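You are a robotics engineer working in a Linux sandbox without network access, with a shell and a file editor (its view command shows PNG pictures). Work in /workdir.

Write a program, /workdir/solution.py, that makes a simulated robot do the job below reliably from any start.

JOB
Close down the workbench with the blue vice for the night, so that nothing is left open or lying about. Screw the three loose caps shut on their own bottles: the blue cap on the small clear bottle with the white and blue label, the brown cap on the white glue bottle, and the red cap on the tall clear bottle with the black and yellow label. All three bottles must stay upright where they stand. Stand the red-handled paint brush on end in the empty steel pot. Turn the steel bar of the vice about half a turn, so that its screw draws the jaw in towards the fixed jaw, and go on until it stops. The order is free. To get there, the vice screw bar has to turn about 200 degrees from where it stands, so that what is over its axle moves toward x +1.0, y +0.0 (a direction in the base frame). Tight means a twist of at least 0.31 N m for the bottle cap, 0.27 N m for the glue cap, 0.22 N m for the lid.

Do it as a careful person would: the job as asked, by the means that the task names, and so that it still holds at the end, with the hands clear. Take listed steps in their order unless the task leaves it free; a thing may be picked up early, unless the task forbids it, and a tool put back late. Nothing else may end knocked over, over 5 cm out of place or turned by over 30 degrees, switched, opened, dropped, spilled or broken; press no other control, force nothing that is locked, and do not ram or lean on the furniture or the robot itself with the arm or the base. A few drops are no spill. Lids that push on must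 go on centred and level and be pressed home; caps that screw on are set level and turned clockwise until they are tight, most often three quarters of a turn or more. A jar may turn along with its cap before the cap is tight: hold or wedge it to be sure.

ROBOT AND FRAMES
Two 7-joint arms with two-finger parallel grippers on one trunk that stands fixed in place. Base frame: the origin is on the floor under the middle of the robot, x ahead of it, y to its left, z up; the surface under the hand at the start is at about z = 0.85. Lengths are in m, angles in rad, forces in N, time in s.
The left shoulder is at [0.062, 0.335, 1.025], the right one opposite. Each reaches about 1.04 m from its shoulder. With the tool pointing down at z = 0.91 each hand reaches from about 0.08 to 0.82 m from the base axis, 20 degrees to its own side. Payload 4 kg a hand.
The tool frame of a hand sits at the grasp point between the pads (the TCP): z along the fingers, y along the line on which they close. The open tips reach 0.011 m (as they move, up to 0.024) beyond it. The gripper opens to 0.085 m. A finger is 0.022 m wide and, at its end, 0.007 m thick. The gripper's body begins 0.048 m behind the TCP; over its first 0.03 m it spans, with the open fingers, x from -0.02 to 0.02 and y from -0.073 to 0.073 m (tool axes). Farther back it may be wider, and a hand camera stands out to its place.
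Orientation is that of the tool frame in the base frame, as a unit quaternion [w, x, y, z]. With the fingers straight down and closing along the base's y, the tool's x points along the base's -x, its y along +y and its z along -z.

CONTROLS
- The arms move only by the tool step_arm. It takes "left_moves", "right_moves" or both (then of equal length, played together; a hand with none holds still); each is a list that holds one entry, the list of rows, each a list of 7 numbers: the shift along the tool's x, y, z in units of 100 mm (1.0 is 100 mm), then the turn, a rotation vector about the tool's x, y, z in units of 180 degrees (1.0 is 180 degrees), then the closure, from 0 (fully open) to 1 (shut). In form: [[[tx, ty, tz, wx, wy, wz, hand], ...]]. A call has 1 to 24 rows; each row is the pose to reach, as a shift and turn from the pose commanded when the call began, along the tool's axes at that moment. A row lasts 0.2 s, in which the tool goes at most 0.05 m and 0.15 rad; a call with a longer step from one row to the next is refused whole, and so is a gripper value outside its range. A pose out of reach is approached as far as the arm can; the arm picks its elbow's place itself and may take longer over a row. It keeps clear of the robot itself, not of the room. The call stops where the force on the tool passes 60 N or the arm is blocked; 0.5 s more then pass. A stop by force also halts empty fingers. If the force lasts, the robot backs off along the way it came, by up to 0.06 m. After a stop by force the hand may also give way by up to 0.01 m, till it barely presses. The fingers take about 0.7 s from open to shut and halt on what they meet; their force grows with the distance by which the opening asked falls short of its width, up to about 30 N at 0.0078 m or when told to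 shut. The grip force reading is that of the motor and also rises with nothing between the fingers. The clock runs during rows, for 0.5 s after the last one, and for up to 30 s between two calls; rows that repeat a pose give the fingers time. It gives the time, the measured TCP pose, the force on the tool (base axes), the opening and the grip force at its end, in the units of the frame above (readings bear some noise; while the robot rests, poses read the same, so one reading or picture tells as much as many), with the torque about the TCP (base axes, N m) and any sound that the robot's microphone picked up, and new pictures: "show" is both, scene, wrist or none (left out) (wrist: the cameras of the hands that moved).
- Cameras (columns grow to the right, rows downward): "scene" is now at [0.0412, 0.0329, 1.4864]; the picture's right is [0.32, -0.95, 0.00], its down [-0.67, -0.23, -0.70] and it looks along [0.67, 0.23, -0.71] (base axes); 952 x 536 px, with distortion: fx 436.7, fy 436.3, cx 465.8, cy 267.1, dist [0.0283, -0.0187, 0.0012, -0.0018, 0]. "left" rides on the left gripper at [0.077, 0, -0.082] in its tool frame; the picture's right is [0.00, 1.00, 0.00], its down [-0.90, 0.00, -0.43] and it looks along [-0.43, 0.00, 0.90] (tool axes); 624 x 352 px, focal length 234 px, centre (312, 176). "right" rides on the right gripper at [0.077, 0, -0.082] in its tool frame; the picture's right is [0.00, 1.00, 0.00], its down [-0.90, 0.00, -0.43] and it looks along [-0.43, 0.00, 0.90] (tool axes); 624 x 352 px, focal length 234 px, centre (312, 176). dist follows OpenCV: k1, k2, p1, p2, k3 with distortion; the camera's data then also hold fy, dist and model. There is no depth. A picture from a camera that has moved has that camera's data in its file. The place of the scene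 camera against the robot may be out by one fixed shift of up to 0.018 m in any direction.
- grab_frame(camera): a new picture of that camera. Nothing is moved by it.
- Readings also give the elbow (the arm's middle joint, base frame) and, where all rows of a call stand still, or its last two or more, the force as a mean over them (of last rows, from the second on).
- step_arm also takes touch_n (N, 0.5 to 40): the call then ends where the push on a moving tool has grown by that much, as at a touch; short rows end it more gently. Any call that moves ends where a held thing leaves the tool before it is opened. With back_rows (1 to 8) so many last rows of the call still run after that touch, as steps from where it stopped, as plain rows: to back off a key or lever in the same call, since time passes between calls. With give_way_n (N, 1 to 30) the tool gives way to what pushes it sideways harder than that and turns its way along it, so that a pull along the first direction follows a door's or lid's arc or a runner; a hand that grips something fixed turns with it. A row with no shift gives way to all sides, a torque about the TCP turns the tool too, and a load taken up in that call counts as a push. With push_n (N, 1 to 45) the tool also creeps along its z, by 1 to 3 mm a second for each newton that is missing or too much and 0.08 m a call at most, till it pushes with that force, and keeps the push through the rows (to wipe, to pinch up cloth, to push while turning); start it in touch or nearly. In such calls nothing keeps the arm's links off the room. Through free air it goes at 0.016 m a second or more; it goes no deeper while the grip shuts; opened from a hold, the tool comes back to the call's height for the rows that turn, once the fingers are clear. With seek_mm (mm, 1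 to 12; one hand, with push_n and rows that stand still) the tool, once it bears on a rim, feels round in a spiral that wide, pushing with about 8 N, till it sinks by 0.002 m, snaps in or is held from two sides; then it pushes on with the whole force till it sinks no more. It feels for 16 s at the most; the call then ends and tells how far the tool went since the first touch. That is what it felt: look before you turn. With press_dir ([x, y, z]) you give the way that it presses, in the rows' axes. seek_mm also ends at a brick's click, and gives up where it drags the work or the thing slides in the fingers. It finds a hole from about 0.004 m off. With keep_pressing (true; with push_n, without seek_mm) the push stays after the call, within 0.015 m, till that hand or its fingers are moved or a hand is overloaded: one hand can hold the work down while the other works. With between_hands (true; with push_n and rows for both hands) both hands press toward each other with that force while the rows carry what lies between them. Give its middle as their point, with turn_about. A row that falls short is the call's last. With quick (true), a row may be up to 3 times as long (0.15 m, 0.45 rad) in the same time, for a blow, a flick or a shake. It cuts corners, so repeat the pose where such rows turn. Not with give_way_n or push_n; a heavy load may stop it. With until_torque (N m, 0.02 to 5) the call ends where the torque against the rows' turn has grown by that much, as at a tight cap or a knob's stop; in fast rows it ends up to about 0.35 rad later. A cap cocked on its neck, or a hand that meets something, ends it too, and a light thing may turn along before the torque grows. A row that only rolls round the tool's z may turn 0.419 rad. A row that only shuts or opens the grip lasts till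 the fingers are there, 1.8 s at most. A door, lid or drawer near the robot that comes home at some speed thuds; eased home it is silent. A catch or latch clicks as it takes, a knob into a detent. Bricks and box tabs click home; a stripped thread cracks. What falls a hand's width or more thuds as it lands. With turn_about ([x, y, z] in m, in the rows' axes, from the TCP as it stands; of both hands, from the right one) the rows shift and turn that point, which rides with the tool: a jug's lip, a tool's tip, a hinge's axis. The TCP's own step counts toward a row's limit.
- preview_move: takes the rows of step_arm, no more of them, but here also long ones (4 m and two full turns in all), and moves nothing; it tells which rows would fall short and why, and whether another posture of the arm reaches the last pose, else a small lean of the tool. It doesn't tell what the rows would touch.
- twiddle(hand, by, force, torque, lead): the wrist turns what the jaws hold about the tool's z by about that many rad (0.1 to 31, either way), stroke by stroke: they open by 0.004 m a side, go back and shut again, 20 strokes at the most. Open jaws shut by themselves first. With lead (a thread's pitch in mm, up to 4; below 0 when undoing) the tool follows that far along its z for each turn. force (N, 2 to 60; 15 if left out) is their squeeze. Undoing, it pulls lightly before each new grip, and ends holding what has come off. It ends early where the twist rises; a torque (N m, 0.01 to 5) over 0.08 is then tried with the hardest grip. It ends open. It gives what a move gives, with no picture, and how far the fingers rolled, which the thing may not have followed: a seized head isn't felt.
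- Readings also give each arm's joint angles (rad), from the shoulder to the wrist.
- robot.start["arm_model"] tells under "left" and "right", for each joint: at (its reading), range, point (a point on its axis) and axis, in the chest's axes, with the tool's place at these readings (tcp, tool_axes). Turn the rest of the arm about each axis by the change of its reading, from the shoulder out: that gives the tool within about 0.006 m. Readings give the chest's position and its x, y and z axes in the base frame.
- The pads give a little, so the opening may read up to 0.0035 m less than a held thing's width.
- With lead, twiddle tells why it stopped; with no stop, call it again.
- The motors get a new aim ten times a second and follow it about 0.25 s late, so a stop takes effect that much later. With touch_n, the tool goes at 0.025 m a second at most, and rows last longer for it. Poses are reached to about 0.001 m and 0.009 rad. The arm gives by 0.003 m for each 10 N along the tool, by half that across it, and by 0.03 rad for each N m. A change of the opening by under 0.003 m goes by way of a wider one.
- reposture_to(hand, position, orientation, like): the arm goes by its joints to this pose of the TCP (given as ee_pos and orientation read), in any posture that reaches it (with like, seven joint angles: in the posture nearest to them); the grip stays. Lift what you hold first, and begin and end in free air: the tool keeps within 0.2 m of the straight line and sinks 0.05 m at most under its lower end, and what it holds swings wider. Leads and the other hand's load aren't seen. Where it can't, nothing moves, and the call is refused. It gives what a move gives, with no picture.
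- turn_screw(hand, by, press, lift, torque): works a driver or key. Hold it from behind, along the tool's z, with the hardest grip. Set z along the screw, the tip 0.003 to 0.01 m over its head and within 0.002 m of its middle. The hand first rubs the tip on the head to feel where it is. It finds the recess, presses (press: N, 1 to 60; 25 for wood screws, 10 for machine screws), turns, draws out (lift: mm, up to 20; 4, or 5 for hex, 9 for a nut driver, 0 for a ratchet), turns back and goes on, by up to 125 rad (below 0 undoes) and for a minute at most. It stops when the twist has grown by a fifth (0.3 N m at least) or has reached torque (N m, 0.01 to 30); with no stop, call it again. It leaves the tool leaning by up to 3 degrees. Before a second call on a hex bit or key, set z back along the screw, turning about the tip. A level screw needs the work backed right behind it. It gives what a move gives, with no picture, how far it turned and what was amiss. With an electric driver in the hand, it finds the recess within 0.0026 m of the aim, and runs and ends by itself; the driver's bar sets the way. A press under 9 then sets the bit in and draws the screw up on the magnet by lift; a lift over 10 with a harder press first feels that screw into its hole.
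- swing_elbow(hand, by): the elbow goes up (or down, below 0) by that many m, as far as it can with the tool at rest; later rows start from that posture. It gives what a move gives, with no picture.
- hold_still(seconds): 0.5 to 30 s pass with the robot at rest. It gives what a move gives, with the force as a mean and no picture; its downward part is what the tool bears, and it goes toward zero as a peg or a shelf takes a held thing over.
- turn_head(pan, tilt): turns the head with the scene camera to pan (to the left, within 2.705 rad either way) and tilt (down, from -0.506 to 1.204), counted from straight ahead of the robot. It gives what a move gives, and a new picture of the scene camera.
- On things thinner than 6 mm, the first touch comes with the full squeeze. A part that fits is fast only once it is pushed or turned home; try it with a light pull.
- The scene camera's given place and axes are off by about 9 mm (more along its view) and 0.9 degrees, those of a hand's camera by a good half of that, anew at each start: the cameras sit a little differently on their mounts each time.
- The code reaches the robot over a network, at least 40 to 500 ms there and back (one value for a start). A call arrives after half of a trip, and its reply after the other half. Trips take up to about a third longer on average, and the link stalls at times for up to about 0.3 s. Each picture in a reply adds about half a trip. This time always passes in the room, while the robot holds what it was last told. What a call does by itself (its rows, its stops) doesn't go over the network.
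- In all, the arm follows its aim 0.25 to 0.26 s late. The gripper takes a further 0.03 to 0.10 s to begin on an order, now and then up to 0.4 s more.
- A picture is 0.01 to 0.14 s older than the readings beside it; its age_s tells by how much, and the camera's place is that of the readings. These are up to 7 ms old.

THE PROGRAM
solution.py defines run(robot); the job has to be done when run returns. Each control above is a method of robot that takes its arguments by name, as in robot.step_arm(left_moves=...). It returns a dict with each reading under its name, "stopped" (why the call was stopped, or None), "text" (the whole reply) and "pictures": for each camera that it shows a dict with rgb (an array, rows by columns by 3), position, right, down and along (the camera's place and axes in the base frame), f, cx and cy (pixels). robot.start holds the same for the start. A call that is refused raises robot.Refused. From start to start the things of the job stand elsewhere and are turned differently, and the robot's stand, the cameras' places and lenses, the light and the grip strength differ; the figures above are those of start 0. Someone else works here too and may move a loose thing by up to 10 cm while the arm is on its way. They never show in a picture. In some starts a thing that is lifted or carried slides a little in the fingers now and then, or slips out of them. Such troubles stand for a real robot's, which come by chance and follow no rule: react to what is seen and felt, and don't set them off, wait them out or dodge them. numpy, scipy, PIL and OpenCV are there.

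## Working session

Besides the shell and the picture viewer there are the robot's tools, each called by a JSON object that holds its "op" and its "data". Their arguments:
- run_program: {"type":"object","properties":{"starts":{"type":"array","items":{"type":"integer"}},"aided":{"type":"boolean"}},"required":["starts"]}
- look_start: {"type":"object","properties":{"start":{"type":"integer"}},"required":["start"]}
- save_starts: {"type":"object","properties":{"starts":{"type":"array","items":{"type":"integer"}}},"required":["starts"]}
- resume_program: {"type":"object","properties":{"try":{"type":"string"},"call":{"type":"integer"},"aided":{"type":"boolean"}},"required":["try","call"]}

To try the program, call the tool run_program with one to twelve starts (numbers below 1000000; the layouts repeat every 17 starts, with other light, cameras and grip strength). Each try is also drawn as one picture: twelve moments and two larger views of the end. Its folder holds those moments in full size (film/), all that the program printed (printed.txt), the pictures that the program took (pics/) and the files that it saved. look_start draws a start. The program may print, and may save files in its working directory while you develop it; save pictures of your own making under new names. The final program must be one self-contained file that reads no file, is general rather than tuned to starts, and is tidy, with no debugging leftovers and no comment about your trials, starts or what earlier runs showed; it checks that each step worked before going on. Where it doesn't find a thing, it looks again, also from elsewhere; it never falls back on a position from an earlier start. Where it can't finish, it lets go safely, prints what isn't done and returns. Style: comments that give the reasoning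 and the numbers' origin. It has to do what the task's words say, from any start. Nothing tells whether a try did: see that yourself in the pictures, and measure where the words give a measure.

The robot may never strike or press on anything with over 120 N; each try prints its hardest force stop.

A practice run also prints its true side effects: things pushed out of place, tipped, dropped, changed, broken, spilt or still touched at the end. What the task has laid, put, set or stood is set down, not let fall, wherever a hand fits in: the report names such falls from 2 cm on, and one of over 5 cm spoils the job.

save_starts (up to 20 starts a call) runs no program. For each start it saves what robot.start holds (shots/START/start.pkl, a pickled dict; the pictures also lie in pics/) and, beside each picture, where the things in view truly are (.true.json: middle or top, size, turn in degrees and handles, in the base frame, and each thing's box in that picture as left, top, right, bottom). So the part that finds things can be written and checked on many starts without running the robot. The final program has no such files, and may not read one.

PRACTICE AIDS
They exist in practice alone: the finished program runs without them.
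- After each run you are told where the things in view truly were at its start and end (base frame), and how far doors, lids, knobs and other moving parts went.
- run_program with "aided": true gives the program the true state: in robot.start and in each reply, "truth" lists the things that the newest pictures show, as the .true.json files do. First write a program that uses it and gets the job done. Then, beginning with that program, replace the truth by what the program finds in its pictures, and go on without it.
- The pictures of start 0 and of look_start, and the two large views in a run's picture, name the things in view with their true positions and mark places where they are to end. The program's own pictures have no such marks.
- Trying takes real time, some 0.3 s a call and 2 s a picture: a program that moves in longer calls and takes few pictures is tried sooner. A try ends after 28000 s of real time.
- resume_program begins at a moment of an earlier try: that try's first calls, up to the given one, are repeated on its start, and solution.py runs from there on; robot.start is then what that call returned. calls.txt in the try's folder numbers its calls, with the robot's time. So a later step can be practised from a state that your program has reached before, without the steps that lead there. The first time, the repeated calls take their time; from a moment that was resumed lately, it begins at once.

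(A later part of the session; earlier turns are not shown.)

```bash
cd /workdir/dev; cat kin.py room.py
```

```text
import numpy as np
from scipy.spatial.transform import Rotation

X, Y, Z = np.eye(3)


def turn(vector):
    """Rotation matrix (or a stack of them) of a rotation vector."""
    vector = np.asarray(vector, float)
    flat = Rotation.from_rotvec(vector.reshape(-1, 3)).as_matrix()
    return flat.reshape(vector.shape[:-1] + (3, 3))


def rotvec(matrix):
    flat = Rotation.from_matrix(matrix.reshape(-1, 3, 3)).as_rotvec()
    return flat.reshape(matrix.shape[:-2] + (3,))


def about(axis, angle):
    return turn(np.multiply.outer(angle, axis))


def unit(v):
    return v / np.maximum(np.linalg.norm(v, axis=-1, keepdims=True), 1e-12)


def wrap(angle):
    return (angle + np.pi) % (2 * np.pi) - np.pi


def attitude(yaw, lean=0.0, roll=0.0):
    """Tool axes: lean 0 points down, lean pi/2 points level along yaw.

    With roll 0 the fingers close along a level line and the camera is on top.
    """
    return about(Z, yaw) @ about(Y, -np.asarray(lean, float)) @ np.diag([1.0, -1, -1]) @ about(Z, roll)


class Chain:
    """Kinematics of one arm, on stacks of joint vectors."""

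    def __init__(self, model, chest, chest_axes):
        axes = np.array(chest_axes, float).T
        self.at = np.array(model["at"])
        self.limit = np.array(model["range"])
        self.point = np.array(model["point"]) @ axes.T + chest
        self.axis = unit(np.array(model["axis"]) @ axes.T)
        self.tcp = axes @ model["tcp"] + chest
        self.tool = Rotation.from_matrix(axes @ np.array(model["tool_axes"]).T).as_matrix()
        self.skew = np.array([np.cross(np.eye(3), a) for a in self.axis])
        # With all joints at zero the arm stands straight up and its axes are z, y, z, y, z, y, z.
        _, tool, points, along = self.forward(np.zeros(7))
        self.sign = np.sign(along[:, 1] + along[:, 2])
        self.upright = tool
        self.shoulder = np.append(points[0, :2], points[1, 2])
        self.upper, self.fore = np.diff(points[[1, 3, 5], 2])
        self.hand = self.forward(np.zeros(7))[0][2] - points[5, 2]

    def forward(self, q):
        """TCP, tool axes, a point on each joint and each joint's axis."""
        d = (np.asarray(q) - self.at)[..., None, None]
        rot = np.broadcast_to(np.eye(3), d.shape[:-3] + (3, 3))
        shift = np.zeros(d.shape[:-3] + (3,))
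        points, axes = [], []
        for i, k in enumerate(self.skew):
            points.append(rot @ self.point[i] + shift)
            axes.append(rot @ self.axis[i])
            angle = d[..., i, :, :]
            rot = rot @ (np.eye(3) + np.sin(angle) * k + (1 - np.cos(angle)) * (k @ k))
            shift = points[-1] - rot @ self.point[i]
        return rot @ self.tcp + shift, rot @ self.tool, np.stack(points, -2), np.stack(axes, -2)

    def settle(self, q, p, rot, rounds=5):
        """Newton steps from q to the pose; also tells which poses were met."""
        q = np.array(q, float)
        for k in range(rounds + 1):
            tcp, tool, points, axes = self.forward(q)
            spin = 0.5 * np.cross(tool, rot, axis=-2).sum(-1)
            error = np.concatenate([p - tcp, 0.3 * spin], -1)
            if k == rounds:
                break
            jac = np.concatenate([np.cross(axes, tcp[..., None, :] - points), 0.3 * axes], -1)
            gram = np.swapaxes(jac, -1, -2) @ jac + 2e-5 * np.eye(6)
            step = (jac @ np.linalg.solve(gram, error[..., None]))[..., 0]
            step /= np.maximum(1, np.abs(step).max(-1, keepdims=True) / 0.3)
            q = np.clip(q + step, self.limit[:, 0] + 0.02, self.limit[:, 1] - 0.02)
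        facing = (tool * rot).sum((-1, -2)) > 2
        return q, (np.linalg.norm(error, axis=-1) < 7e-4) & facing

    def inverse(self, p, rot, swivel, flip=False):
        """Joints for a pose, with the elbow swung by swivel from the top.

        The arm is nearly a shoulder ball, an elbow and a wrist ball, which has a closed
        form; Newton steps then make up for the small offsets of the real joints.
        """
        swivel = np.asarray(swivel, float)
        reach = p - self.hand * rot[..., 2] - self.shoulder
        a, b = self.upper, self.fore
        length = np.clip(np.linalg.norm(reach, axis=-1), 0.2, a + b - 5e-4)[..., None]
        line = unit(reach)
        up = unit(Z - line * line[..., 2:])
        side = up * np.cos(swivel)[..., None] + np.cross(line, up) * np.sin(swivel)[..., None]
        along = (a * a - b * b + length ** 2) / (2 * length)
        elbow = line * along + side * np.sqrt(np.maximum(a * a - along ** 2, 0))
        q1 = np.arctan2(elbow[..., 1], elbow[..., 0])
        q2 = np.arccos(np.clip(elbow[..., 2] / a, -1, 1))
        # An elbow behind the shoulder is reached by leaning back, not by turning round.
        back = np.abs(wrap(q1 - np.arctan2(line[..., 1], line[..., 0]))) > np.pi / 2
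        q1, q2 = wrap(q1 + np.pi * back), np.where(back, -q2, q2)
        frame = about(Z, q1) @ about(Y, q2)
        fore = np.einsum("...ji,...j->...i", frame, unit(line * length - elbow))
        q3, q4 = np.arctan2(fore[..., 1], fore[..., 0]), np.arccos(np.clip(fore[..., 2], -1, 1))
        frame = frame @ about(Z, q3) @ about(Y, q4)
        wrist = np.swapaxes(frame, -1, -2) @ rot @ self.upright.T
        q5 = np.arctan2(wrist[..., 1, 2], wrist[..., 0, 2])
        q6 = np.arccos(np.clip(wrist[..., 2, 2], -1, 1))
        q7 = np.arctan2(wrist[..., 2, 1], -wrist[..., 2, 0])
        q5, q6, q7 = wrap(q5 + np.pi * flip), np.where(flip, -q6, q6), wrap(q7 + np.pi * flip)
        q = np.stack([q1, q2, q3, q4, q5, q6, q7], -1) * self.sign
        return self.settle(np.clip(q, self.limit[:, 0], self.limit[:, 1]), p, rot)
from collections import namedtuple
from kin import *

# ------------------------------------------------------------------ what the things measure

BENCH_Z = 0.85
FULL_OPEN = 0.085

# Heights count from the bench. ring: height and radius of the coloured ring under the thread.
# holds: heights at which the body is straight. tight: the twist that the job asks for.
Bottle = namedtuple("Bottle", "cap radius shoulder top ring holds tight")
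BOTTLES = {
    "tall bottle": Bottle("red cap", 0.038, 0.165, 0.243, (0.218, 0.016), (0.07, 0.10, 0.125, 0.142), 0.22),
    "small bottle": Bottle("blue cap", 0.029, 0.112, 0.148, (0.130, 0.0145), (0.045, 0.06, 0.078), 0.31),
    "glue bottle": Bottle("brown cap", 0.026, 0.098, 0.128, (0.110, 0.014), (0.04, 0.052, 0.066), 0.27),
}
# sink: how far the cap drops over the neck before its thread catches.
Cap = namedtuple("Cap", "radius height sink")
CAPS = {
    "red cap": Cap(0.0175, 0.022, 0.015),
    "blue cap": Cap(0.015, 0.016, 0.010),
    "brown cap": Cap(0.015, 0.016, 0.010),
}
POT_RADIUS, POT_HEIGHT = 0.030, 0.080
BRUSH_HALF = 0.077

# Everything round, as stacked cylinders (radius, top). A neck counts with its cap on.
OUTLINES = {"pot": [(POT_RADIUS, POT_HEIGHT)], "tin": [(0.055, 0.119)], "spray can": [(0.033, 0.202)]}
OUTLINES.update({name: [(cap.radius, cap.height)] for name, cap in CAPS.items()})
OUTLINES.update({name: [(b.radius, b.shoulder), (0.5 * b.radius + 0.011, 0.5 * (b.shoulder + b.ring[0])),
                        (CAPS[b.cap].radius, b.top + 0.007)] for name, b in BOTTLES.items()})

# The vice is bolted to the bench, so it carries the frame of the fixed furniture: the origin lies
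# on the bench's level under the middle of the bar, u runs along the bench, v along the screw
# towards the wall. Boxes are (u from, u to, v from, v to, z from, z to).
AXLE_Z, BAR_HALF = 0.046, 0.082
BENCH = (-0.13, 1.5, 0.071, 0.69, -0.85, 0.0)
VICE = [(-0.086, 0.086, 0.070, 0.199, 0.0, 0.016),  # foot
        (-0.078, 0.078, 0.160, 0.186, 0.0, 0.024),  # bolts
        (-0.039, 0.039, 0.072, 0.192, 0.0, 0.078),  # body
        (-0.039, 0.039, 0.072, 0.135, 0.0, 0.112),
        (-0.072, 0.072, 0.048, 0.104, 0.098, 0.126),  # jaws
        (-0.038, 0.038, 0.016, 0.072, 0.026, 0.085),  # slide
        (-0.038, 0.038, 0.030, 0.072, 0.085, 0.120)]
BAR = (-BAR_HALF, BAR_HALF, -0.016, 0.016, 0.0, 0.085)
SURROUNDINGS = [(-2.0, 2.0, 0.69, 2.0, -1.0, 2.0),  # wall
                (0.165, 2.0, 0.665, 2.0, 0.265, 0.70),  # tool board
                (0.29, 2.0, 0.61, 2.0, 0.42, 0.48),  # its hooks
                (0.1, 2.0, -2.0, -0.40, -1.0, 0.15)]  # the neighbouring bench
MAST = [(-0.04, 0.0, 0.05, 1.40), (0.0, 0.0, 2.0, 0.76)]  # the head's post, the robot's deck
HEAD = np.array([-0.01, 0.0, 1.48, 0.12])


def tip_reach(width):
    """How far the finger tips stand beyond the TCP: they swing on links 57.5 mm long."""
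    return np.sqrt(0.0575 ** 2 - (0.037 - (FULL_OPEN - width) / 2) ** 2) - 0.033


FINGER_BALLS = 16


def hand_balls(width, load=()):
    """The hand as balls (x, y, z, radius) in tool axes: fingers, then the rest, then the load."""
    half, tip = width / 2, tip_reach(width)
    knuckle, crank = tip - 0.047, -0.087 + 0.28 * (FULL_OPEN - width)
    finger = [(x, half + 0.004, tip - back, 0.006) for x in (-0.0055, 0.0055) for back in (0.0055, 0.017, 0.029)]
    finger += [(x, half + 0.009, knuckle, 0.012) for x in (-0.009, 0.009)]
    links = [(x, 0.5 * half + 0.011, 0.5 * knuckle - 0.039, 0.011) for x in (-0.01, 0.01)]
    links += [(0, half + 0.02, knuckle - 0.003, 0.014), (0, 0.06, crank, 0.016),
              (0, 0.5 * half + 0.04, 0.5 * (knuckle + crank), 0.015)]
    body = [(0, 0, -0.083, 0.026)] + [(0, 0, -z, 0.041) for z in (0.112, 0.15, 0.19, 0.23, 0.27)]
    body += [(0.081, y, -0.098, 0.025) for y in (-0.009, 0.009)] + [(0.05, 0, -0.115, 0.015)]
    body += [(0.066, y, -0.148, 0.026) for y in (-0.028, 0, 0.028)] + [(-0.035, y, -0.1, 0.026) for y in (-0.01, 0.01)]
    mirror = np.array([1, -1, 1, 1])
    return np.vstack([finger, finger * mirror, links, links * mirror, body, np.reshape(load, (-1, 4))])


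HAND_BALLS = len(hand_balls(0.0))


def carry(balls, p, rot):
    """Balls given in tool axes, at a pose or a stack of poses."""
    centres = p[..., None, :] + balls[:, :3] @ np.swapaxes(rot, -1, -2)
    return np.concatenate([centres, np.broadcast_to(balls[:, 3:], centres.shape[:-1] + (1,))], -1)


def arm_balls(chain, q, hand):
    """The hand's balls, then 7 for wrist and forearm, 9 for elbow and upper arm, 4 for the foot."""
    p, rot, points, axes = chain.forward(q)
    shoulder, elbow, wrist = points[..., 1, :], points[..., 3, :], points[..., 5, :]
    parts = [(wrist + s * axes[..., 5, :], 0.045) for s in (-0.024, 0.024)]
    parts += [(wrist + t * (elbow - wrist), r) for t, r in
              ((0.17, 0.048), (0.34, 0.046), (0.5, 0.05), (0.66, 0.052), (0.83, 0.055))]
    parts += [(elbow + s * axes[..., 3, :], 0.053) for s in (-0.028, 0.028)]
    parts += [(elbow + t * (shoulder - elbow), 0.055) for t in np.linspace(0.12, 0.88, 7)]
    parts += [(shoulder - drop * Z, 0.065) for drop in (0.0, 0.08, 0.16, 0.24)]
    links = np.stack([np.concatenate([c, np.full(c.shape[:-1] + (1,), r)], -1) for c, r in parts], -2)
    return np.concatenate([carry(hand, p, rot), links], -2).astype(np.float32)


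def between(balls, others):
    """Least gap between each set of balls in a stack and one other set."""
    a, b = balls[..., :3], others[:, :3]
    square = (a * a).sum(-1)[..., None] + (b * b).sum(-1) - 2 * a @ b.T
    return ((np.sqrt(np.maximum(square, 0)) - others[:, 3]).min(-1) - balls[..., 3]).min(-1)


def to_box(u, v, z, box):
    parts = [np.maximum(low - c, c - high) for c, low, high in zip((u, v, z), box[::2], box[1::2])]
    inside = np.minimum(np.maximum(np.maximum(parts[0], parts[1]), parts[2]), 0)
    return np.sqrt(sum(np.maximum(part, 0) ** 2 for part in parts)) + inside


def to_cylinder(x, y, z, cx, cy, radius, top):
    out, up = np.sqrt((x - cx) ** 2 + (y - cy) ** 2) - radius, z - top
    return np.sqrt(np.maximum(out, 0) ** 2 + np.maximum(up, 0) ** 2) + np.minimum(np.maximum(out, up), 0)


class Room:
    """Where the things were last seen, and how near a set of balls comes to them."""

    def __init__(self):
        self.at = {}  # name -> (x, y) of round things, (x, y, yaw) of the vice and the lying brush
        self.brush_in_pot = False

    def changed(self, name, place):
        """The same room with one thing somewhere else."""
        room = Room()
        room.at, room.brush_in_pot = {**self.at, name: np.asarray(place)}, self.brush_in_pot
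        return room

    def frame(self, name):
        x, y, yaw = self.at[name]
        return np.array([x, y, BENCH_Z]), about(Z, yaw)

    def local(self, points, name="vice"):
        origin, axes = self.frame(name)
        return np.moveaxis(((points - origin) @ axes).astype(np.float32), -1, 0)

    def over_bench(self, points, inset=0.0):
        u, v, _ = self.local(points)
        return (u > BENCH[0] + inset) & (v > BENCH[2] + inset) & (v < BENCH[3] - inset)

    def distances(self, centres):
        """Yields each thing's name and its distance from every centre."""
        x, y, z = np.moveaxis(centres.astype(np.float32), -1, 0)
        for cylinder in MAST:
            yield "robot", to_cylinder(x, y, z, *cylinder)
        yield "robot", np.linalg.norm(centres - HEAD[:3].astype(np.float32), axis=-1) - HEAD[3]
        for name, place in self.at.items():
            outline = OUTLINES.get(name, [])
            if name == "pot" and self.brush_in_pot:
                outline = outline + [(0.06, 2 * BRUSH_HALF + 0.005)]  # it may lean any way
            for radius, top in outline:
                yield name, to_cylinder(x, y, z, float(place[0]), float(place[1]), radius, BENCH_Z + top)
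        if "brush" in self.at:
            uvz = self.local(centres, "brush")
            yield "brush", to_box(*uvz, (0.0, BRUSH_HALF, -0.018, 0.018, 0, 0.012))
            yield "brush", to_box(*uvz, (-BRUSH_HALF, 0.0, -0.01, 0.01, 0, 0.011))
        if "vice" not in self.at:
            yield "bench", z - (BENCH_Z + 0.26)  # nothing is known yet: stay over the tallest thing
            return
        uvz = self.local(centres)
        yield "bench", to_box(*uvz, BENCH)
        yield "bar", to_box(*uvz, BAR)
        for box in VICE + SURROUNDINGS:
            yield "fixed", to_box(*uvz, box)
        # Past the farthest thing of the job the bench holds small things, a cup of liquid among them.
        last = max(self.local(np.append(place[:2], 0))[0] for place in self.at.values())
        yield "clutter", to_box(*uvz, (max(float(last) + 0.06, 0.6), 2.0, BENCH[2], BENCH[3], 0.0, 0.075))

    def gap(self, balls, touch=(), loaded=0, ignore=()):
        """Least clearance of each set of balls; fingers and load may meet what touch names."""
        radius = balls[..., 3]
        least = np.full(radius.shape, np.inf, np.float32)
        # The rest of the hand comes close to what the fingers hold, but its place there is well known.
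        allowance = np.full(radius.shape[-1], 0.006, np.float32)
        allowance[:FINGER_BALLS] = allowance[HAND_BALLS:HAND_BALLS + loaded] = 1.0
        for name, distance in self.distances(balls[..., :3]):
            if name not in ignore:
                np.minimum(least, distance + allowance if name in touch else distance, out=least)
        return (least - radius).min(-1)

    def arm_gap(self, chain, q, hand, touch=(), other=None, ignore=()):
        balls = arm_balls(chain, q, hand)
        gap = self.gap(balls[..., :-4, :], touch, len(hand) - HAND_BALLS, ignore)
        own = np.linalg.norm(balls[..., :len(hand), None, :3] - balls[..., None, -11::2, :3], axis=-1)
        gap = np.minimum(gap, (own - balls[..., :len(hand), None, 3]).min((-1, -2)) - 0.075)
        # The controller keeps its own distance between the arms, so they get a centimetre more.
        return gap if other is None else np.minimum(gap, between(balls, other) - 0.01)
```

```bash
cd /workdir/dev; cat arm.py jobs.py
```

```text
from plan import *

# ------------------------------------------------------------------ moving the arms

ROW_SHIFT, ROW_TURN = 0.04, 0.13  # a row may take 0.05 m and 0.15 rad; the rest is room for lag
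MOST_ROWS = 24


class Trouble(Exception):
    """A step did not work out; the job it belongs to is begun again from a safe state."""


class Arm:
    """One arm: its latest readings, what it holds, and its moves, all given in the base frame."""

    def __init__(self, body, side):
        self.body, self.room, self.side = body, body.room, side
        start = body.robot.start
        self.chain = Chain(start["arm_model"][side], np.array(start["chest position"]), start["chest axes"])
        self.opening = FULL_OPEN  # as asked; width is what the fingers read
        self.holds, self.style, self.release = None, None, FULL_OPEN  # what, how, and the opening that frees it
        self.load = ()  # balls in tool axes, for a held thing that is loose
        self.retreat = []  # poses that lead back out of the present approach

    def read(self, reply):
        self.p, self.q, quaternion, self.force, self.moment, self.width = (
            np.array(reply[f"{self.side}_{key}"], float)
            for key in ("ee_pos", "joint angles", "orientation", "ft_force", "moment", "grip_width"))
        self.rot = Rotation.from_quat(np.roll(quaternion, -1)).as_matrix()

    @property
    def other(self):
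        return self.body.arms[self.body.arms[0] is self]

    @property
    def hand(self):
        return hand_balls(float(np.clip(self.width, 0, FULL_OPEN)), self.load)

    @property
    def balls(self):
        return arm_balls(self.chain, self.q, self.hand)

    def play(self, poses, opening=None, **options):
        """Runs through poses and tells why it was stopped, if it was.

        Rows count from the commanded pose, which friction keeps up to 2 mm from the true one. Giving
        them as differences from the measured pose keeps that error from adding up.
        """
        self.opening = self.opening if opening is None else opening
        for first in range(0, len(poses), MOST_ROWS):
            rows = [[*self.rot.T @ (p - self.p) * 10, *rotvec(self.rot.T @ rot) / np.pi, 1 - self.opening / FULL_OPEN]
                    for p, rot in poses[first:first + MOST_ROWS]]
            reply = self.body.call("step_arm", **{self.side + "_moves": [np.array(rows).tolist()]}, **options)
            if reply["stopped"]:
                return reply["stopped"]
        return None

    def go(self, *poses, step=ROW_SHIFT, **options):
        """Straight lines from pose to pose."""
        rows, (p0, rot0) = [], (self.p, self.rot)
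        for p, rot in poses:
            spin = rotvec(rot @ rot0.T)
            count = int(max(np.linalg.norm(p - p0) / step, np.linalg.norm(spin) / ROW_TURN)) + 1
            rows += [(p0 + (p - p0) * s, turn(spin * s) @ rot0) for s in np.arange(1, count + 1) / count]
            p0, rot0 = p, rot
        return self.play(rows, **options)

    def shift(self, by, **options):
        return self.go((self.p + by, self.rot), **options)

    def trim(self, p, rot, within=0.0005):
        """Takes out what friction leaves of a move, and insists that the pose was reached."""
        for _ in range(4):
            if np.linalg.norm(p - self.p) < within and np.linalg.norm(rotvec(rot @ self.rot.T)) < 0.012:
                return
            if np.linalg.norm(p - self.p) > 0.012 or self.go((p, rot)):
                break
        if np.linalg.norm(p - self.p) > within + 0.002:
            raise Trouble(f"the {self.side} hand did not get to its place")

    def approach(self, *poses, within=0.0005):
        """Goes in among the things, ready to stop at a touch."""
        if self.go(*poses, touch_n=10):
            raise Trouble(f"the {self.side} hand met something on its way in")
        self.trim(*poses[-1], within)

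    def rest(self, rows=2, **options):
        """Stands still; the force is then read as a mean."""
        return self.play([(self.p, self.rot)] * rows, **options)

    def grip(self, opening):
        self.rest(1, opening=float(np.clip(opening, 0, FULL_OPEN)))

    def let_go(self):
        self.grip(self.release)
        self.holds, self.load = None, ()

    def twist(self, centre):
        """Torque on the hand about the upright line through centre."""
        return self.moment[2] + np.cross(self.p - centre, self.force)[2]

    def back_out(self):
        if self.retreat:
            self.go(*self.retreat)
        self.retreat = []

    def swing(self, goal, splits=2):
        """One straight joint move; the controller refuses wide arcs, so those go in halves."""
        p, rot = self.chain.forward(goal)[:2]
        quaternion = np.roll(Rotation.from_matrix(rot).as_quat(), 1)
        try:
            reply = self.body.robot.reposture_to(hand=self.side, position=p.tolist(), orientation=quaternion.tolist(),
                                                 like=goal.tolist())
        except self.body.robot.Refused as refusal:
            if not splits:
                raise Trouble(f"the {self.side} arm cannot swing there: {refusal}") from None
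            for stage in (0.5 * (self.q + goal), goal):
                self.swing(stage, splits - 1)
            return
        self.body.note(reply)
        if reply["stopped"]:
            raise Trouble(f"the {self.side} arm was stopped on its way: {reply['stopped']}")

    def travel(self, goal):
        """Takes the arm to a posture, round the things and the other arm."""
        self.back_out()
        if np.linalg.norm(self.chain.forward(goal)[0] - self.p) < 0.003 and np.abs(goal - self.q).max() < 0.25:
            return
        way = Way(self.chain, self.room, self.q, goal, self.hand, self.other.balls).find()
        if way is None:
            raise Trouble(f"no free way for the {self.side} arm")
        for q in way:
            self.swing(q)

    def reach(self, p, rot):
        """Takes the tool to a pose in free air, in the posture that is nearest."""
        options = postures(self.chain, self.room, Options(p=np.array([p]), rot=np.array([rot])), self.hand,
                           other=self.other.balls)
        if not len(options):
            raise Trouble(f"the {self.side} arm has no free posture there")
        self.travel(options.q[merit(options, self.q).argmax()])

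    def park(self):
        """High up in front of its shoulder: out of the head camera's way, its own camera on the bench."""
        self.travel(np.array([0.15 if self.side == "left" else -0.3, -0.3, 0, 1.2, 0, 1.5, 0]))


class Body:
    """The robot with its two arms, which every reply brings up to date."""

    def __init__(self, robot, room):
        self.robot, self.room = robot, room
        self.arms = [Arm(self, "left"), Arm(self, "right")]
        self.note(robot.start)

    def note(self, reply):
        self.reply = reply
        for arm in self.arms:
            arm.read(reply)
        return reply

    def call(self, control, **arguments):
        try:
            return self.note(getattr(self.robot, control)(**arguments))
        except self.robot.Refused as refusal:
            raise Trouble(f"{control} was refused: {refusal}") from None
from functools import partial
from eyes import *

# ------------------------------------------------------------------ the work

PITCH = 0.004  # of the caps' threads
FREE_TURN = np.radians(215)  # a cap needs three quarters of a turn, and starts to bite some 30 degrees before
TWIST_MARGIN = 0.17  # over what counts as tight: six times the noise of the torque reading
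MOVED = 0.008  # a plan's clearances still hold for a thing that is found this near
TRIES = 6


class Work:
    """The five jobs. Each begins from whatever an earlier attempt has left, and raises Trouble when it must stop."""

    def __init__(self, robot):
        self.room = Room()
        self.body = Body(robot, self.room)
        self.arms = self.body.arms
        self.eyes = Eyes(self.body)
        self.turned = {}  # bottle -> how far its cap has been turned since it was seated
        self.bar_turned = 0.0

    # Steps that the jobs share

    def holding(self, name):
        return next((arm for arm in self.arms if arm.holds == name), None)

    def sight(self, arm, name):
        """Looks at a thing from close by: it may have been moved while the arm was on its way."""
        before = self.room.at[name]
        if not self.eyes.pinpoint(arm, name):
            del self.room.at[name]
            raise Trouble(f"the {name} is no longer where it was")
        change = self.room.at[name] - before
        if np.linalg.norm(change[:2]) > MOVED or np.abs(wrap(change[2:])).sum() > 0.15:
            raise Trouble(f"the {name} has been moved")

    def take(self, arm, name, width):
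        """Shuts the fingers on a thing of about that width. The pads give by up to 3.5 mm."""
        opening = arm.opening
        arm.grip(0.0)
        if not -0.0055 < arm.width - width < 0.004:
            arm.grip(opening)
            raise Trouble(f"the fingers did not shut properly on the {name}")
        arm.holds, arm.release = name, opening

    def carry_to(self, arm, goal):
        arm.travel(goal)
        if arm.width < 0.006:
            raise Trouble(f"the {arm.holds} has slipped out of the fingers")

    def lower(self, arm, p, rot, force=4):
        """Goes straight down to 3 mm over p, then on until it bears; tells how high over p that was."""
        if not arm.go((p + 0.012 * Z, rot), (p + 0.003 * Z, rot), touch_n=force):
            arm.trim(p + 0.003 * Z, rot)
            arm.go((p - 0.006 * Z, rot), step=0.002, touch_n=force)
        return arm.p[2] - p[2]

    def stand_clear(self):
        """Lets go of what stands by itself and backs out, the upper hand first. A loose load is kept."""
        for arm in sorted(self.arms, key=lambda arm: -arm.p[2]):
            if arm.holds and (not len(arm.load) or arm.width < 0.006):
                arm.let_go()
            arm.back_out()
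        for arm in sorted(self.arms, key=lambda arm: -arm.p[2]):
            if not arm.holds:
                arm.park()

    # Caps

    def fetch_cap(self, arm, name, pick):
        cap = CAPS[name]
        arm.grip(2 * cap.radius + CAP_PLAY)
        arm.travel(pick.end)
        for share in (0.35, 0.0):
            self.sight(arm, name)
            p = cap_pose(cap, self.room.at[name], BENCH_Z, pick.rot, pick.lean)
            arm.retreat = [backed(p, pick.rot)]
            arm.approach(backed(p, pick.rot, share), within=0.0005 + 0.004 * share)
        self.take(arm, name, 2 * cap.radius)
        middle = np.append(self.room.at.pop(name), BENCH_Z + cap.height / 2)
        arm.load, arm.style = [(*(middle - arm.p) @ arm.rot, cap.radius + 0.003)], (pick.lean, pick.roll)
        arm.retreat.insert(0, (p + 0.008 * Z, pick.rot))
        arm.back_out()

    def cap_in_hand(self, arm, rot):
        """The middle of the held cap's rim in tool axes, and rot tilted so that the cap is level."""
        seen = self.eyes.held_cap(arm, arm.holds) if arm.width > 0.006 else None
        if seen is None:
            raise Trouble(f"the {arm.holds} is not properly in the fingers")
        rim, up = seen
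        return rim, turn(np.cross(rot @ up, Z)) @ rot

    def lay_cap(self, arm, plan=None):
        """Sets the held cap down on a free spot, from which the plan's hand can pick it up."""
        name, (lean, roll) = arm.holds, arm.style
        for spot in free_spots(self.room, name)[:25]:
            room = self.room.changed(name, spot)
            lays = pick_options(arm, room, name, [lean], arm.other.balls)
            lays = lays[(lays.roll == roll) & (lays.gap > 0.01)]
            picks = pick_options(plan.turner, room, name, [plan.turn.lean]) if plan else lays
            if len(lays) and ((picks.gap > 0.01) & (picks.roll == (plan.turn.roll if plan else roll))).any():
                break
        else:
            raise Trouble(f"there is no free spot for the {name}")
        lay = lays[merit(lays, arm.q).argmax()]
        self.carry_to(arm, lay.end)
        rim, rot = self.cap_in_hand(arm, lay.rot)
        arm.retreat = [backed(lay.p, lay.rot)]
        if self.lower(arm, np.append(spot, BENCH_Z) - rot @ rim, rot) > 0.008:
            raise Trouble(f"the {name} met something above the bench")
        arm.let_go()
        self.room.at[name] = spot
        self.stand_clear()

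    def ready_cap(self, name):
        """Plans the two grips on a bottle and, unless its cap sits on it already, gets that in hand."""
        cap = BOTTLES[name].cap
        turner = self.holding(cap)
        if turner:
            plan = plan_bottle(self.arms, self.room, name, turner=turner, grip=turner.style)
            if plan:
                return plan
            self.lay_cap(turner)
        loose = name not in self.turned
        plan = plan_bottle(self.arms, self.room, name, fetch=loose)
        if plan is None and loose:
            # The cap lies too near something for the lean that its bottle calls for: move it first.
            plan = plan_bottle(self.arms, self.room, name)
            for arm in self.arms if plan else ():
                picks = pick_options(arm, self.room, cap, CAP_LEANS, arm.other.balls)
                if len(picks):
                    self.fetch_cap(arm, cap, picks[(merit(picks, arm.q) - picks.lean).argmax()])
                    self.lay_cap(arm, plan)
                    break
            plan = plan_bottle(self.arms, self.room, name, fetch=True)
        if plan is None:
            raise Trouble(f"no pair of grips reaches the {name} and its cap")
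        if loose:
            picks = pick_options(plan.turner, self.room, cap, [plan.turn.lean], plan.holder.balls)
            picks = picks[picks.roll == plan.turn.roll]
            if not len(picks):
                raise Trouble(f"the {cap} cannot be reached")
            worth = merit(picks, plan.turner.q) - 0.08 * travel(picks.end, plan.turn.end)
            self.fetch_cap(plan.turner, cap, picks[worth.argmax()])
        return plan

    def hold_bottle(self, arm, name, hold):
        """The bench's friction takes a third of the twist at most, so the other hand holds the bottle."""
        bottle = BOTTLES[name]
        arm.grip(FULL_OPEN)
        arm.travel(hold.end)
        self.sight(arm, name)
        p = hold_pose(bottle, self.room.at[name], hold.rot, hold.height, hold.inset)
        arm.retreat = [(p - (bottle.radius + 0.05) * hold.rot[:, 2], hold.rot)]
        arm.approach((p - (bottle.radius + 0.012) * hold.rot[:, 2], hold.rot), within=0.001)
        arm.approach((p, hold.rot))
        self.take(arm, name, 2 * bottle.radius)

    def seat_cap(self, arm, name, rot):
        """Lowers the held cap over the neck; gives the place of its rim's middle there."""
        bottle = BOTTLES[name]
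        sink, top = CAPS[bottle.cap].sink, np.append(self.room.at[name], BENCH_Z + bottle.top)
        rim, rot = self.cap_in_hand(arm, rot)
        p = top - rot @ rim
        arm.retreat = [(p + 0.005 * Z, rot), backed(p + 0.005 * Z, rot)]
        arm.go((p + 0.012 * Z, rot), touch_n=6)
        arm.approach((p + 0.002 * Z, rot), within=0.0003)
        arm.go((p - (sink + 0.005) * Z, rot), step=0.002, touch_n=5)
        if p[2] - arm.p[2] < sink - 0.003:
            # The neck has about 1 mm of play; a cap that rests on its rim is felt into place.
            arm.rest(4, push_n=8, seek_mm=4, press_dir=(-Z @ arm.rot).tolist())
            arm.shift(0.0005 * max(arm.force[2] - 2, 0) * Z)  # both arms give 0.3 mm a newton: ease off
        depth = p[2] - arm.p[2]
        if depth < sink - 0.003 or arm.width < 0.02:
            raise Trouble(f"the {bottle.cap} did not go over the neck")
        # The thread holds the cap from now on.
        arm.load, self.turned[name] = (), 0.0
        return arm.p + arm.rot @ rim

    def screw_cap(self, plan, name, centre):
        """Clockwise strokes about the upright through centre, until the twist is well over what is asked."""
        arm, bottle, start = plan.turner, BOTTLES[name], plan.turn
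        cap = CAPS[bottle.cap]
        seat = centre[2] + PITCH * self.turned[name] / (2 * np.pi)
        done, firm = 0.0, 0.0

        def arc(angle, lead=0.0):
            count = int(abs(angle) / ROW_TURN) + 1
            return [(centre + about(Z, a) @ (arm.p - centre) + lead * a / (2 * np.pi) * Z, about(Z, a) @ arm.rot)
                    for a in angle * np.arange(1, count + 1) / count]

        while self.turned[name] < 3 * np.pi:
            rim_z = seat - PITCH * self.turned[name] / (2 * np.pi)
            p = cap_pose(cap, centre, rim_z, start.rot, start.lean)
            over = p + (cap.sink + 0.005) * Z
            if not arm.holds:
                arm.retreat = [(over, start.rot), backed(over, start.rot)]
                arm.trim(p, start.rot, within=0.0008)
                self.take(arm, bottle.cap, 2 * cap.radius)
                done = 0.0
            # Small steps once the cap bites: its twist grows by 0.02 N m a degree, and a stop comes late.
            twist = arm.twist(centre)
            quick = FREE_TURN - self.turned[name] if twist < 0.12 else 0.0
            angle = min(max(quick, np.radians(3.5 if twist > bottle.tight else 6)), plan.stroke - done)
            before = arm.rot
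            arm.play(arc(-angle, PITCH), **({"until_torque": 0.3} if angle > 0.2 else {}))
            gained = -rotvec(arm.rot @ before.T)[2]
            done += max(gained, 0.02)
            self.turned[name] += gained
            over = arm.p + (cap.sink + 0.005) * Z
            arm.retreat = [(over, arm.rot), backed(over, arm.rot)]
            twist = arm.twist(centre)
            # Weak fingers slide on the cap before the margin is reached, at a twist that stays as it is.
            firm = firm + angle if twist > bottle.tight + 0.06 else 0.0
            if twist > bottle.tight + TWIST_MARGIN or firm > 0.45:
                return
            if done > plan.stroke - 0.03:
                arm.let_go()
                arm.play(arc(rotvec(start.rot @ arm.rot.T)[2]))
        raise Trouble(f"the {bottle.cap} does not get tight")

    def close_bottle(self, name):
        bottle = BOTTLES[name]
        cap = CAPS[bottle.cap]
        self.eyes.require(name)
        if name not in self.turned and not self.holding(bottle.cap):
            self.eyes.require(bottle.cap)
        plan = self.ready_cap(name)
        turner = plan.turner
        if turner.holds:
            self.carry_to(turner, plan.turn.end)
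        else:
            turner.grip(2 * cap.radius + CAP_PLAY)
            turner.travel(plan.turn.end)
        self.sight(turner, name)
        self.hold_bottle(plan.holder, name, plan.hold)
        self.sight(turner, name)  # the grip may have drawn the bottle aside a little
        if turner.holds:
            centre = self.seat_cap(turner, name, plan.turn.rot)
        else:
            rim_z = BENCH_Z + bottle.top - cap.sink - PITCH * min(self.turned[name] / (2 * np.pi), 0.75)
            centre = np.append(self.room.at[name], rim_z)
            p = cap_pose(cap, centre, rim_z, plan.turn.rot, plan.turn.lean)
            turner.retreat = [(p + 0.02 * Z, plan.turn.rot), backed(p + 0.02 * Z, plan.turn.rot)]
            turner.approach(turner.retreat[0], (p, plan.turn.rot))
        self.screw_cap(plan, name, centre)
        turner.let_go()
        turner.back_out()
        plan.holder.let_go()
        plan.holder.back_out()
        if not self.eyes.capped(turner, name):
            raise Trouble(f"the {bottle.cap} does not sit right on the {name}")

    # The vice

    def push_bar(self, arm, rot, first):
        """Pushes the bar's end that stands at angle first on its way; tells whether the screw stopped it."""
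        begin = min(first + 0.25, BAR_SWEEP[0] + 0.1)
        arm.go(bar_pose(self.room, rot, begin, 0.13 - bar_track(begin)[1]))
        arm.retreat = [(arm.p, arm.rot)]
        arm.approach(bar_pose(self.room, rot, begin), within=0.001)
        # 14 N at 55 mm is 0.8 N m: far more than the screw's friction, and a gentle end at its stop.
        way = [bar_pose(self.room, rot, angle) for angle in np.arange(begin - 0.15, BAR_SWEEP[1] - 0.1, -0.15)]
        arm.retreat = []
        stopped = arm.play(way, touch_n=14)
        arm.shift(0.02 * Z + 0.004 * self.room.frame("vice")[1][:, 0])
        arm.go(bar_pose(self.room, rot, np.pi / 2, 0.07))
        return bool(stopped)

    def close_vice(self):
        self.eyes.require("vice")
        for arm, option in plan_vice(self.arms, self.room)[:5]:
            if Way(arm.chain, self.room, arm.q, option.q, hand_balls(0.0), arm.other.balls).find() is not None:
                break
        else:
            raise Trouble("the vice's bar cannot be reached")
        arm.travel(option.q)
        angle = self.eyes.bar_angle(arm)
        arm.grip(0.0)
        for _ in range(4):
            # The two ends look alike: take the one that is in the sweep, well before its end.
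            first = (angle - BAR_SWEEP[1] - 0.2) % np.pi + BAR_SWEEP[1] + 0.2
            stopped = self.push_bar(arm, option.rot, first)
            angle = self.eyes.bar_angle(arm)
            self.bar_turned += (first - angle + 0.1) % np.pi - 0.1 if stopped else first - (angle % np.pi - np.pi)
            print('bar', np.degrees([first, angle, self.bar_turned]), stopped)
            if stopped and self.bar_turned > np.radians(180):
                return
        raise Trouble(f"the bar has turned {np.degrees(self.bar_turned):.0f} degrees without coming to its stop")

    # The brush

    def fetch_brush(self, arm, pick):
        arm.grip(brush_opening(pick.grip, pick.skew))
        arm.travel(pick.end)
        for share in (0.4, 0.0):
            self.sight(arm, "brush")
            p, rot = brush_pose(self.room.at["brush"], pick.grip, pick.skew, pick.lean, pick.roll)
            arm.retreat = [backed(p, rot, 1.2)]
            arm.approach(backed(p, rot, share), within=0.0007 + 0.004 * share)
        self.take(arm, "brush", BRUSH_GRIPS[pick.grip, 1])
        del self.room.at["brush"]
        arm.style = (pick.grip, pick.lean, pick.roll)
        arm.load = brush_load(*brush_in_hand(*arm.style))
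        arm.retreat.insert(0, (p + 0.015 * Z, rot))
        arm.back_out()

    def brush_as_held(self, arm):
        seen = self.eyes.held_brush(arm, *brush_in_hand(*arm.style)) if arm.width > 0.006 else None
        if seen is None:
            raise Trouble("the brush is not properly in the fingers")
        arm.load = brush_load(*seen)
        return seen

    def lay_brush(self, arm):
        """Lays the held brush on a free spot, turned so that it can be taken to the pot from there."""
        grip, lean, roll = arm.style
        for spot, yaw in product(free_spots(self.room, "brush")[:8], self.room.at["vice"][2] + np.arange(8) * np.pi / 4):
            room = self.room.changed("brush", [*spot, yaw])
            origin, axes = room.frame("brush")
            lying = brush_load(origin + axes @ (BRUSH_HALF, 0, 0.006), axes[:, 0])
            if room.gap(lying, ignore=("brush", "bench")) < 0.015 or not room.over_bench(lying[:, :3], 0.03).all():
                continue
            lays = brush_options(arm, room, grip, 0.0, [lean])
            lays = lays[(lays.roll == roll) & (lays.gap > 0.01)]
            onward = plan_brush(self.arms, room) if len(lays) else None
            if onward and onward.direct and onward.pick.skew == 0:
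                break
        else:
            raise Trouble("there is no free spot for the brush")
        lay = lays[merit(lays, arm.q).argmax()]
        self.carry_to(arm, lay.end)
        arm.retreat = [backed(lay.p, lay.rot, 1.2)]
        # A brush that hangs in the fingers touches early; the bench then turns it flat again.
        self.lower(arm, lay.p, lay.rot, force=12)
        arm.let_go()
        self.room.at["brush"] = room.at["brush"]
        self.stand_clear()

    def stand_brush(self):
        self.eyes.require("pot")
        arm = self.holding("brush")
        for _ in range(2):
            if arm is None:
                self.eyes.require("brush")
                plan = plan_brush(self.arms, self.room)
                if plan is None:
                    raise Trouble("the brush cannot be reached")
                arm = plan.arm
                self.fetch_brush(arm, plan.pick)
            stands = pot_options(arm, self.room, *self.brush_as_held(arm), arm.other.balls)
            if len(stands):
                break
            self.lay_brush(arm)
            arm = None
        else:
            raise Trouble("no grip on the brush reaches the pot")
        self.carry_to(arm, stands.end[0])
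        self.sight(arm, "pot")
        tip, along = self.brush_as_held(arm)
        rot = turn(np.cross(stands.rot[0] @ along, -Z)) @ stands.rot[0]
        p = np.append(self.room.at["pot"], BENCH_Z + 0.003) - rot @ tip
        arm.retreat = [(p + (POT_HEIGHT + 0.035) * Z, rot)]
        arm.go(arm.retreat[0])
        arm.approach((p + (POT_HEIGHT + 0.008) * Z, rot), within=0.001)
        if self.lower(arm, p, rot, force=3) > 0.015:
            raise Trouble("the brush met the pot's rim")
        arm.let_go()
        arm.retreat = [(arm.p - 0.04 * rot[:, 2], rot), (arm.p - 0.07 * rot[:, 2] + 0.03 * Z, rot)]
        self.room.brush_in_pot = True
        arm.back_out()
        if not self.eyes.potted(arm):
            self.room.brush_in_pot = False
            raise Trouble("the brush does not stand in the pot")


def run(robot):
    work = Work(robot)
    work.eyes.survey()
    # The brush comes after the caps: standing in its pot it would be in the arms' way.
    jobs = {f"closing the {name}": partial(work.close_bottle, name) for name in reversed(BOTTLES)}
    jobs.update({"standing the brush in the pot": work.stand_brush, "closing the vice": work.close_vice})
    for label, job in jobs.items():
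        for _ in range(TRIES):
            try:
                work.stand_clear()
                work.eyes.glance()
                job()
                print(f"Done: {label}.")
                break
            except Trouble as trouble:
                print(f"While {label}: {trouble}.")
    work.stand_clear()
```

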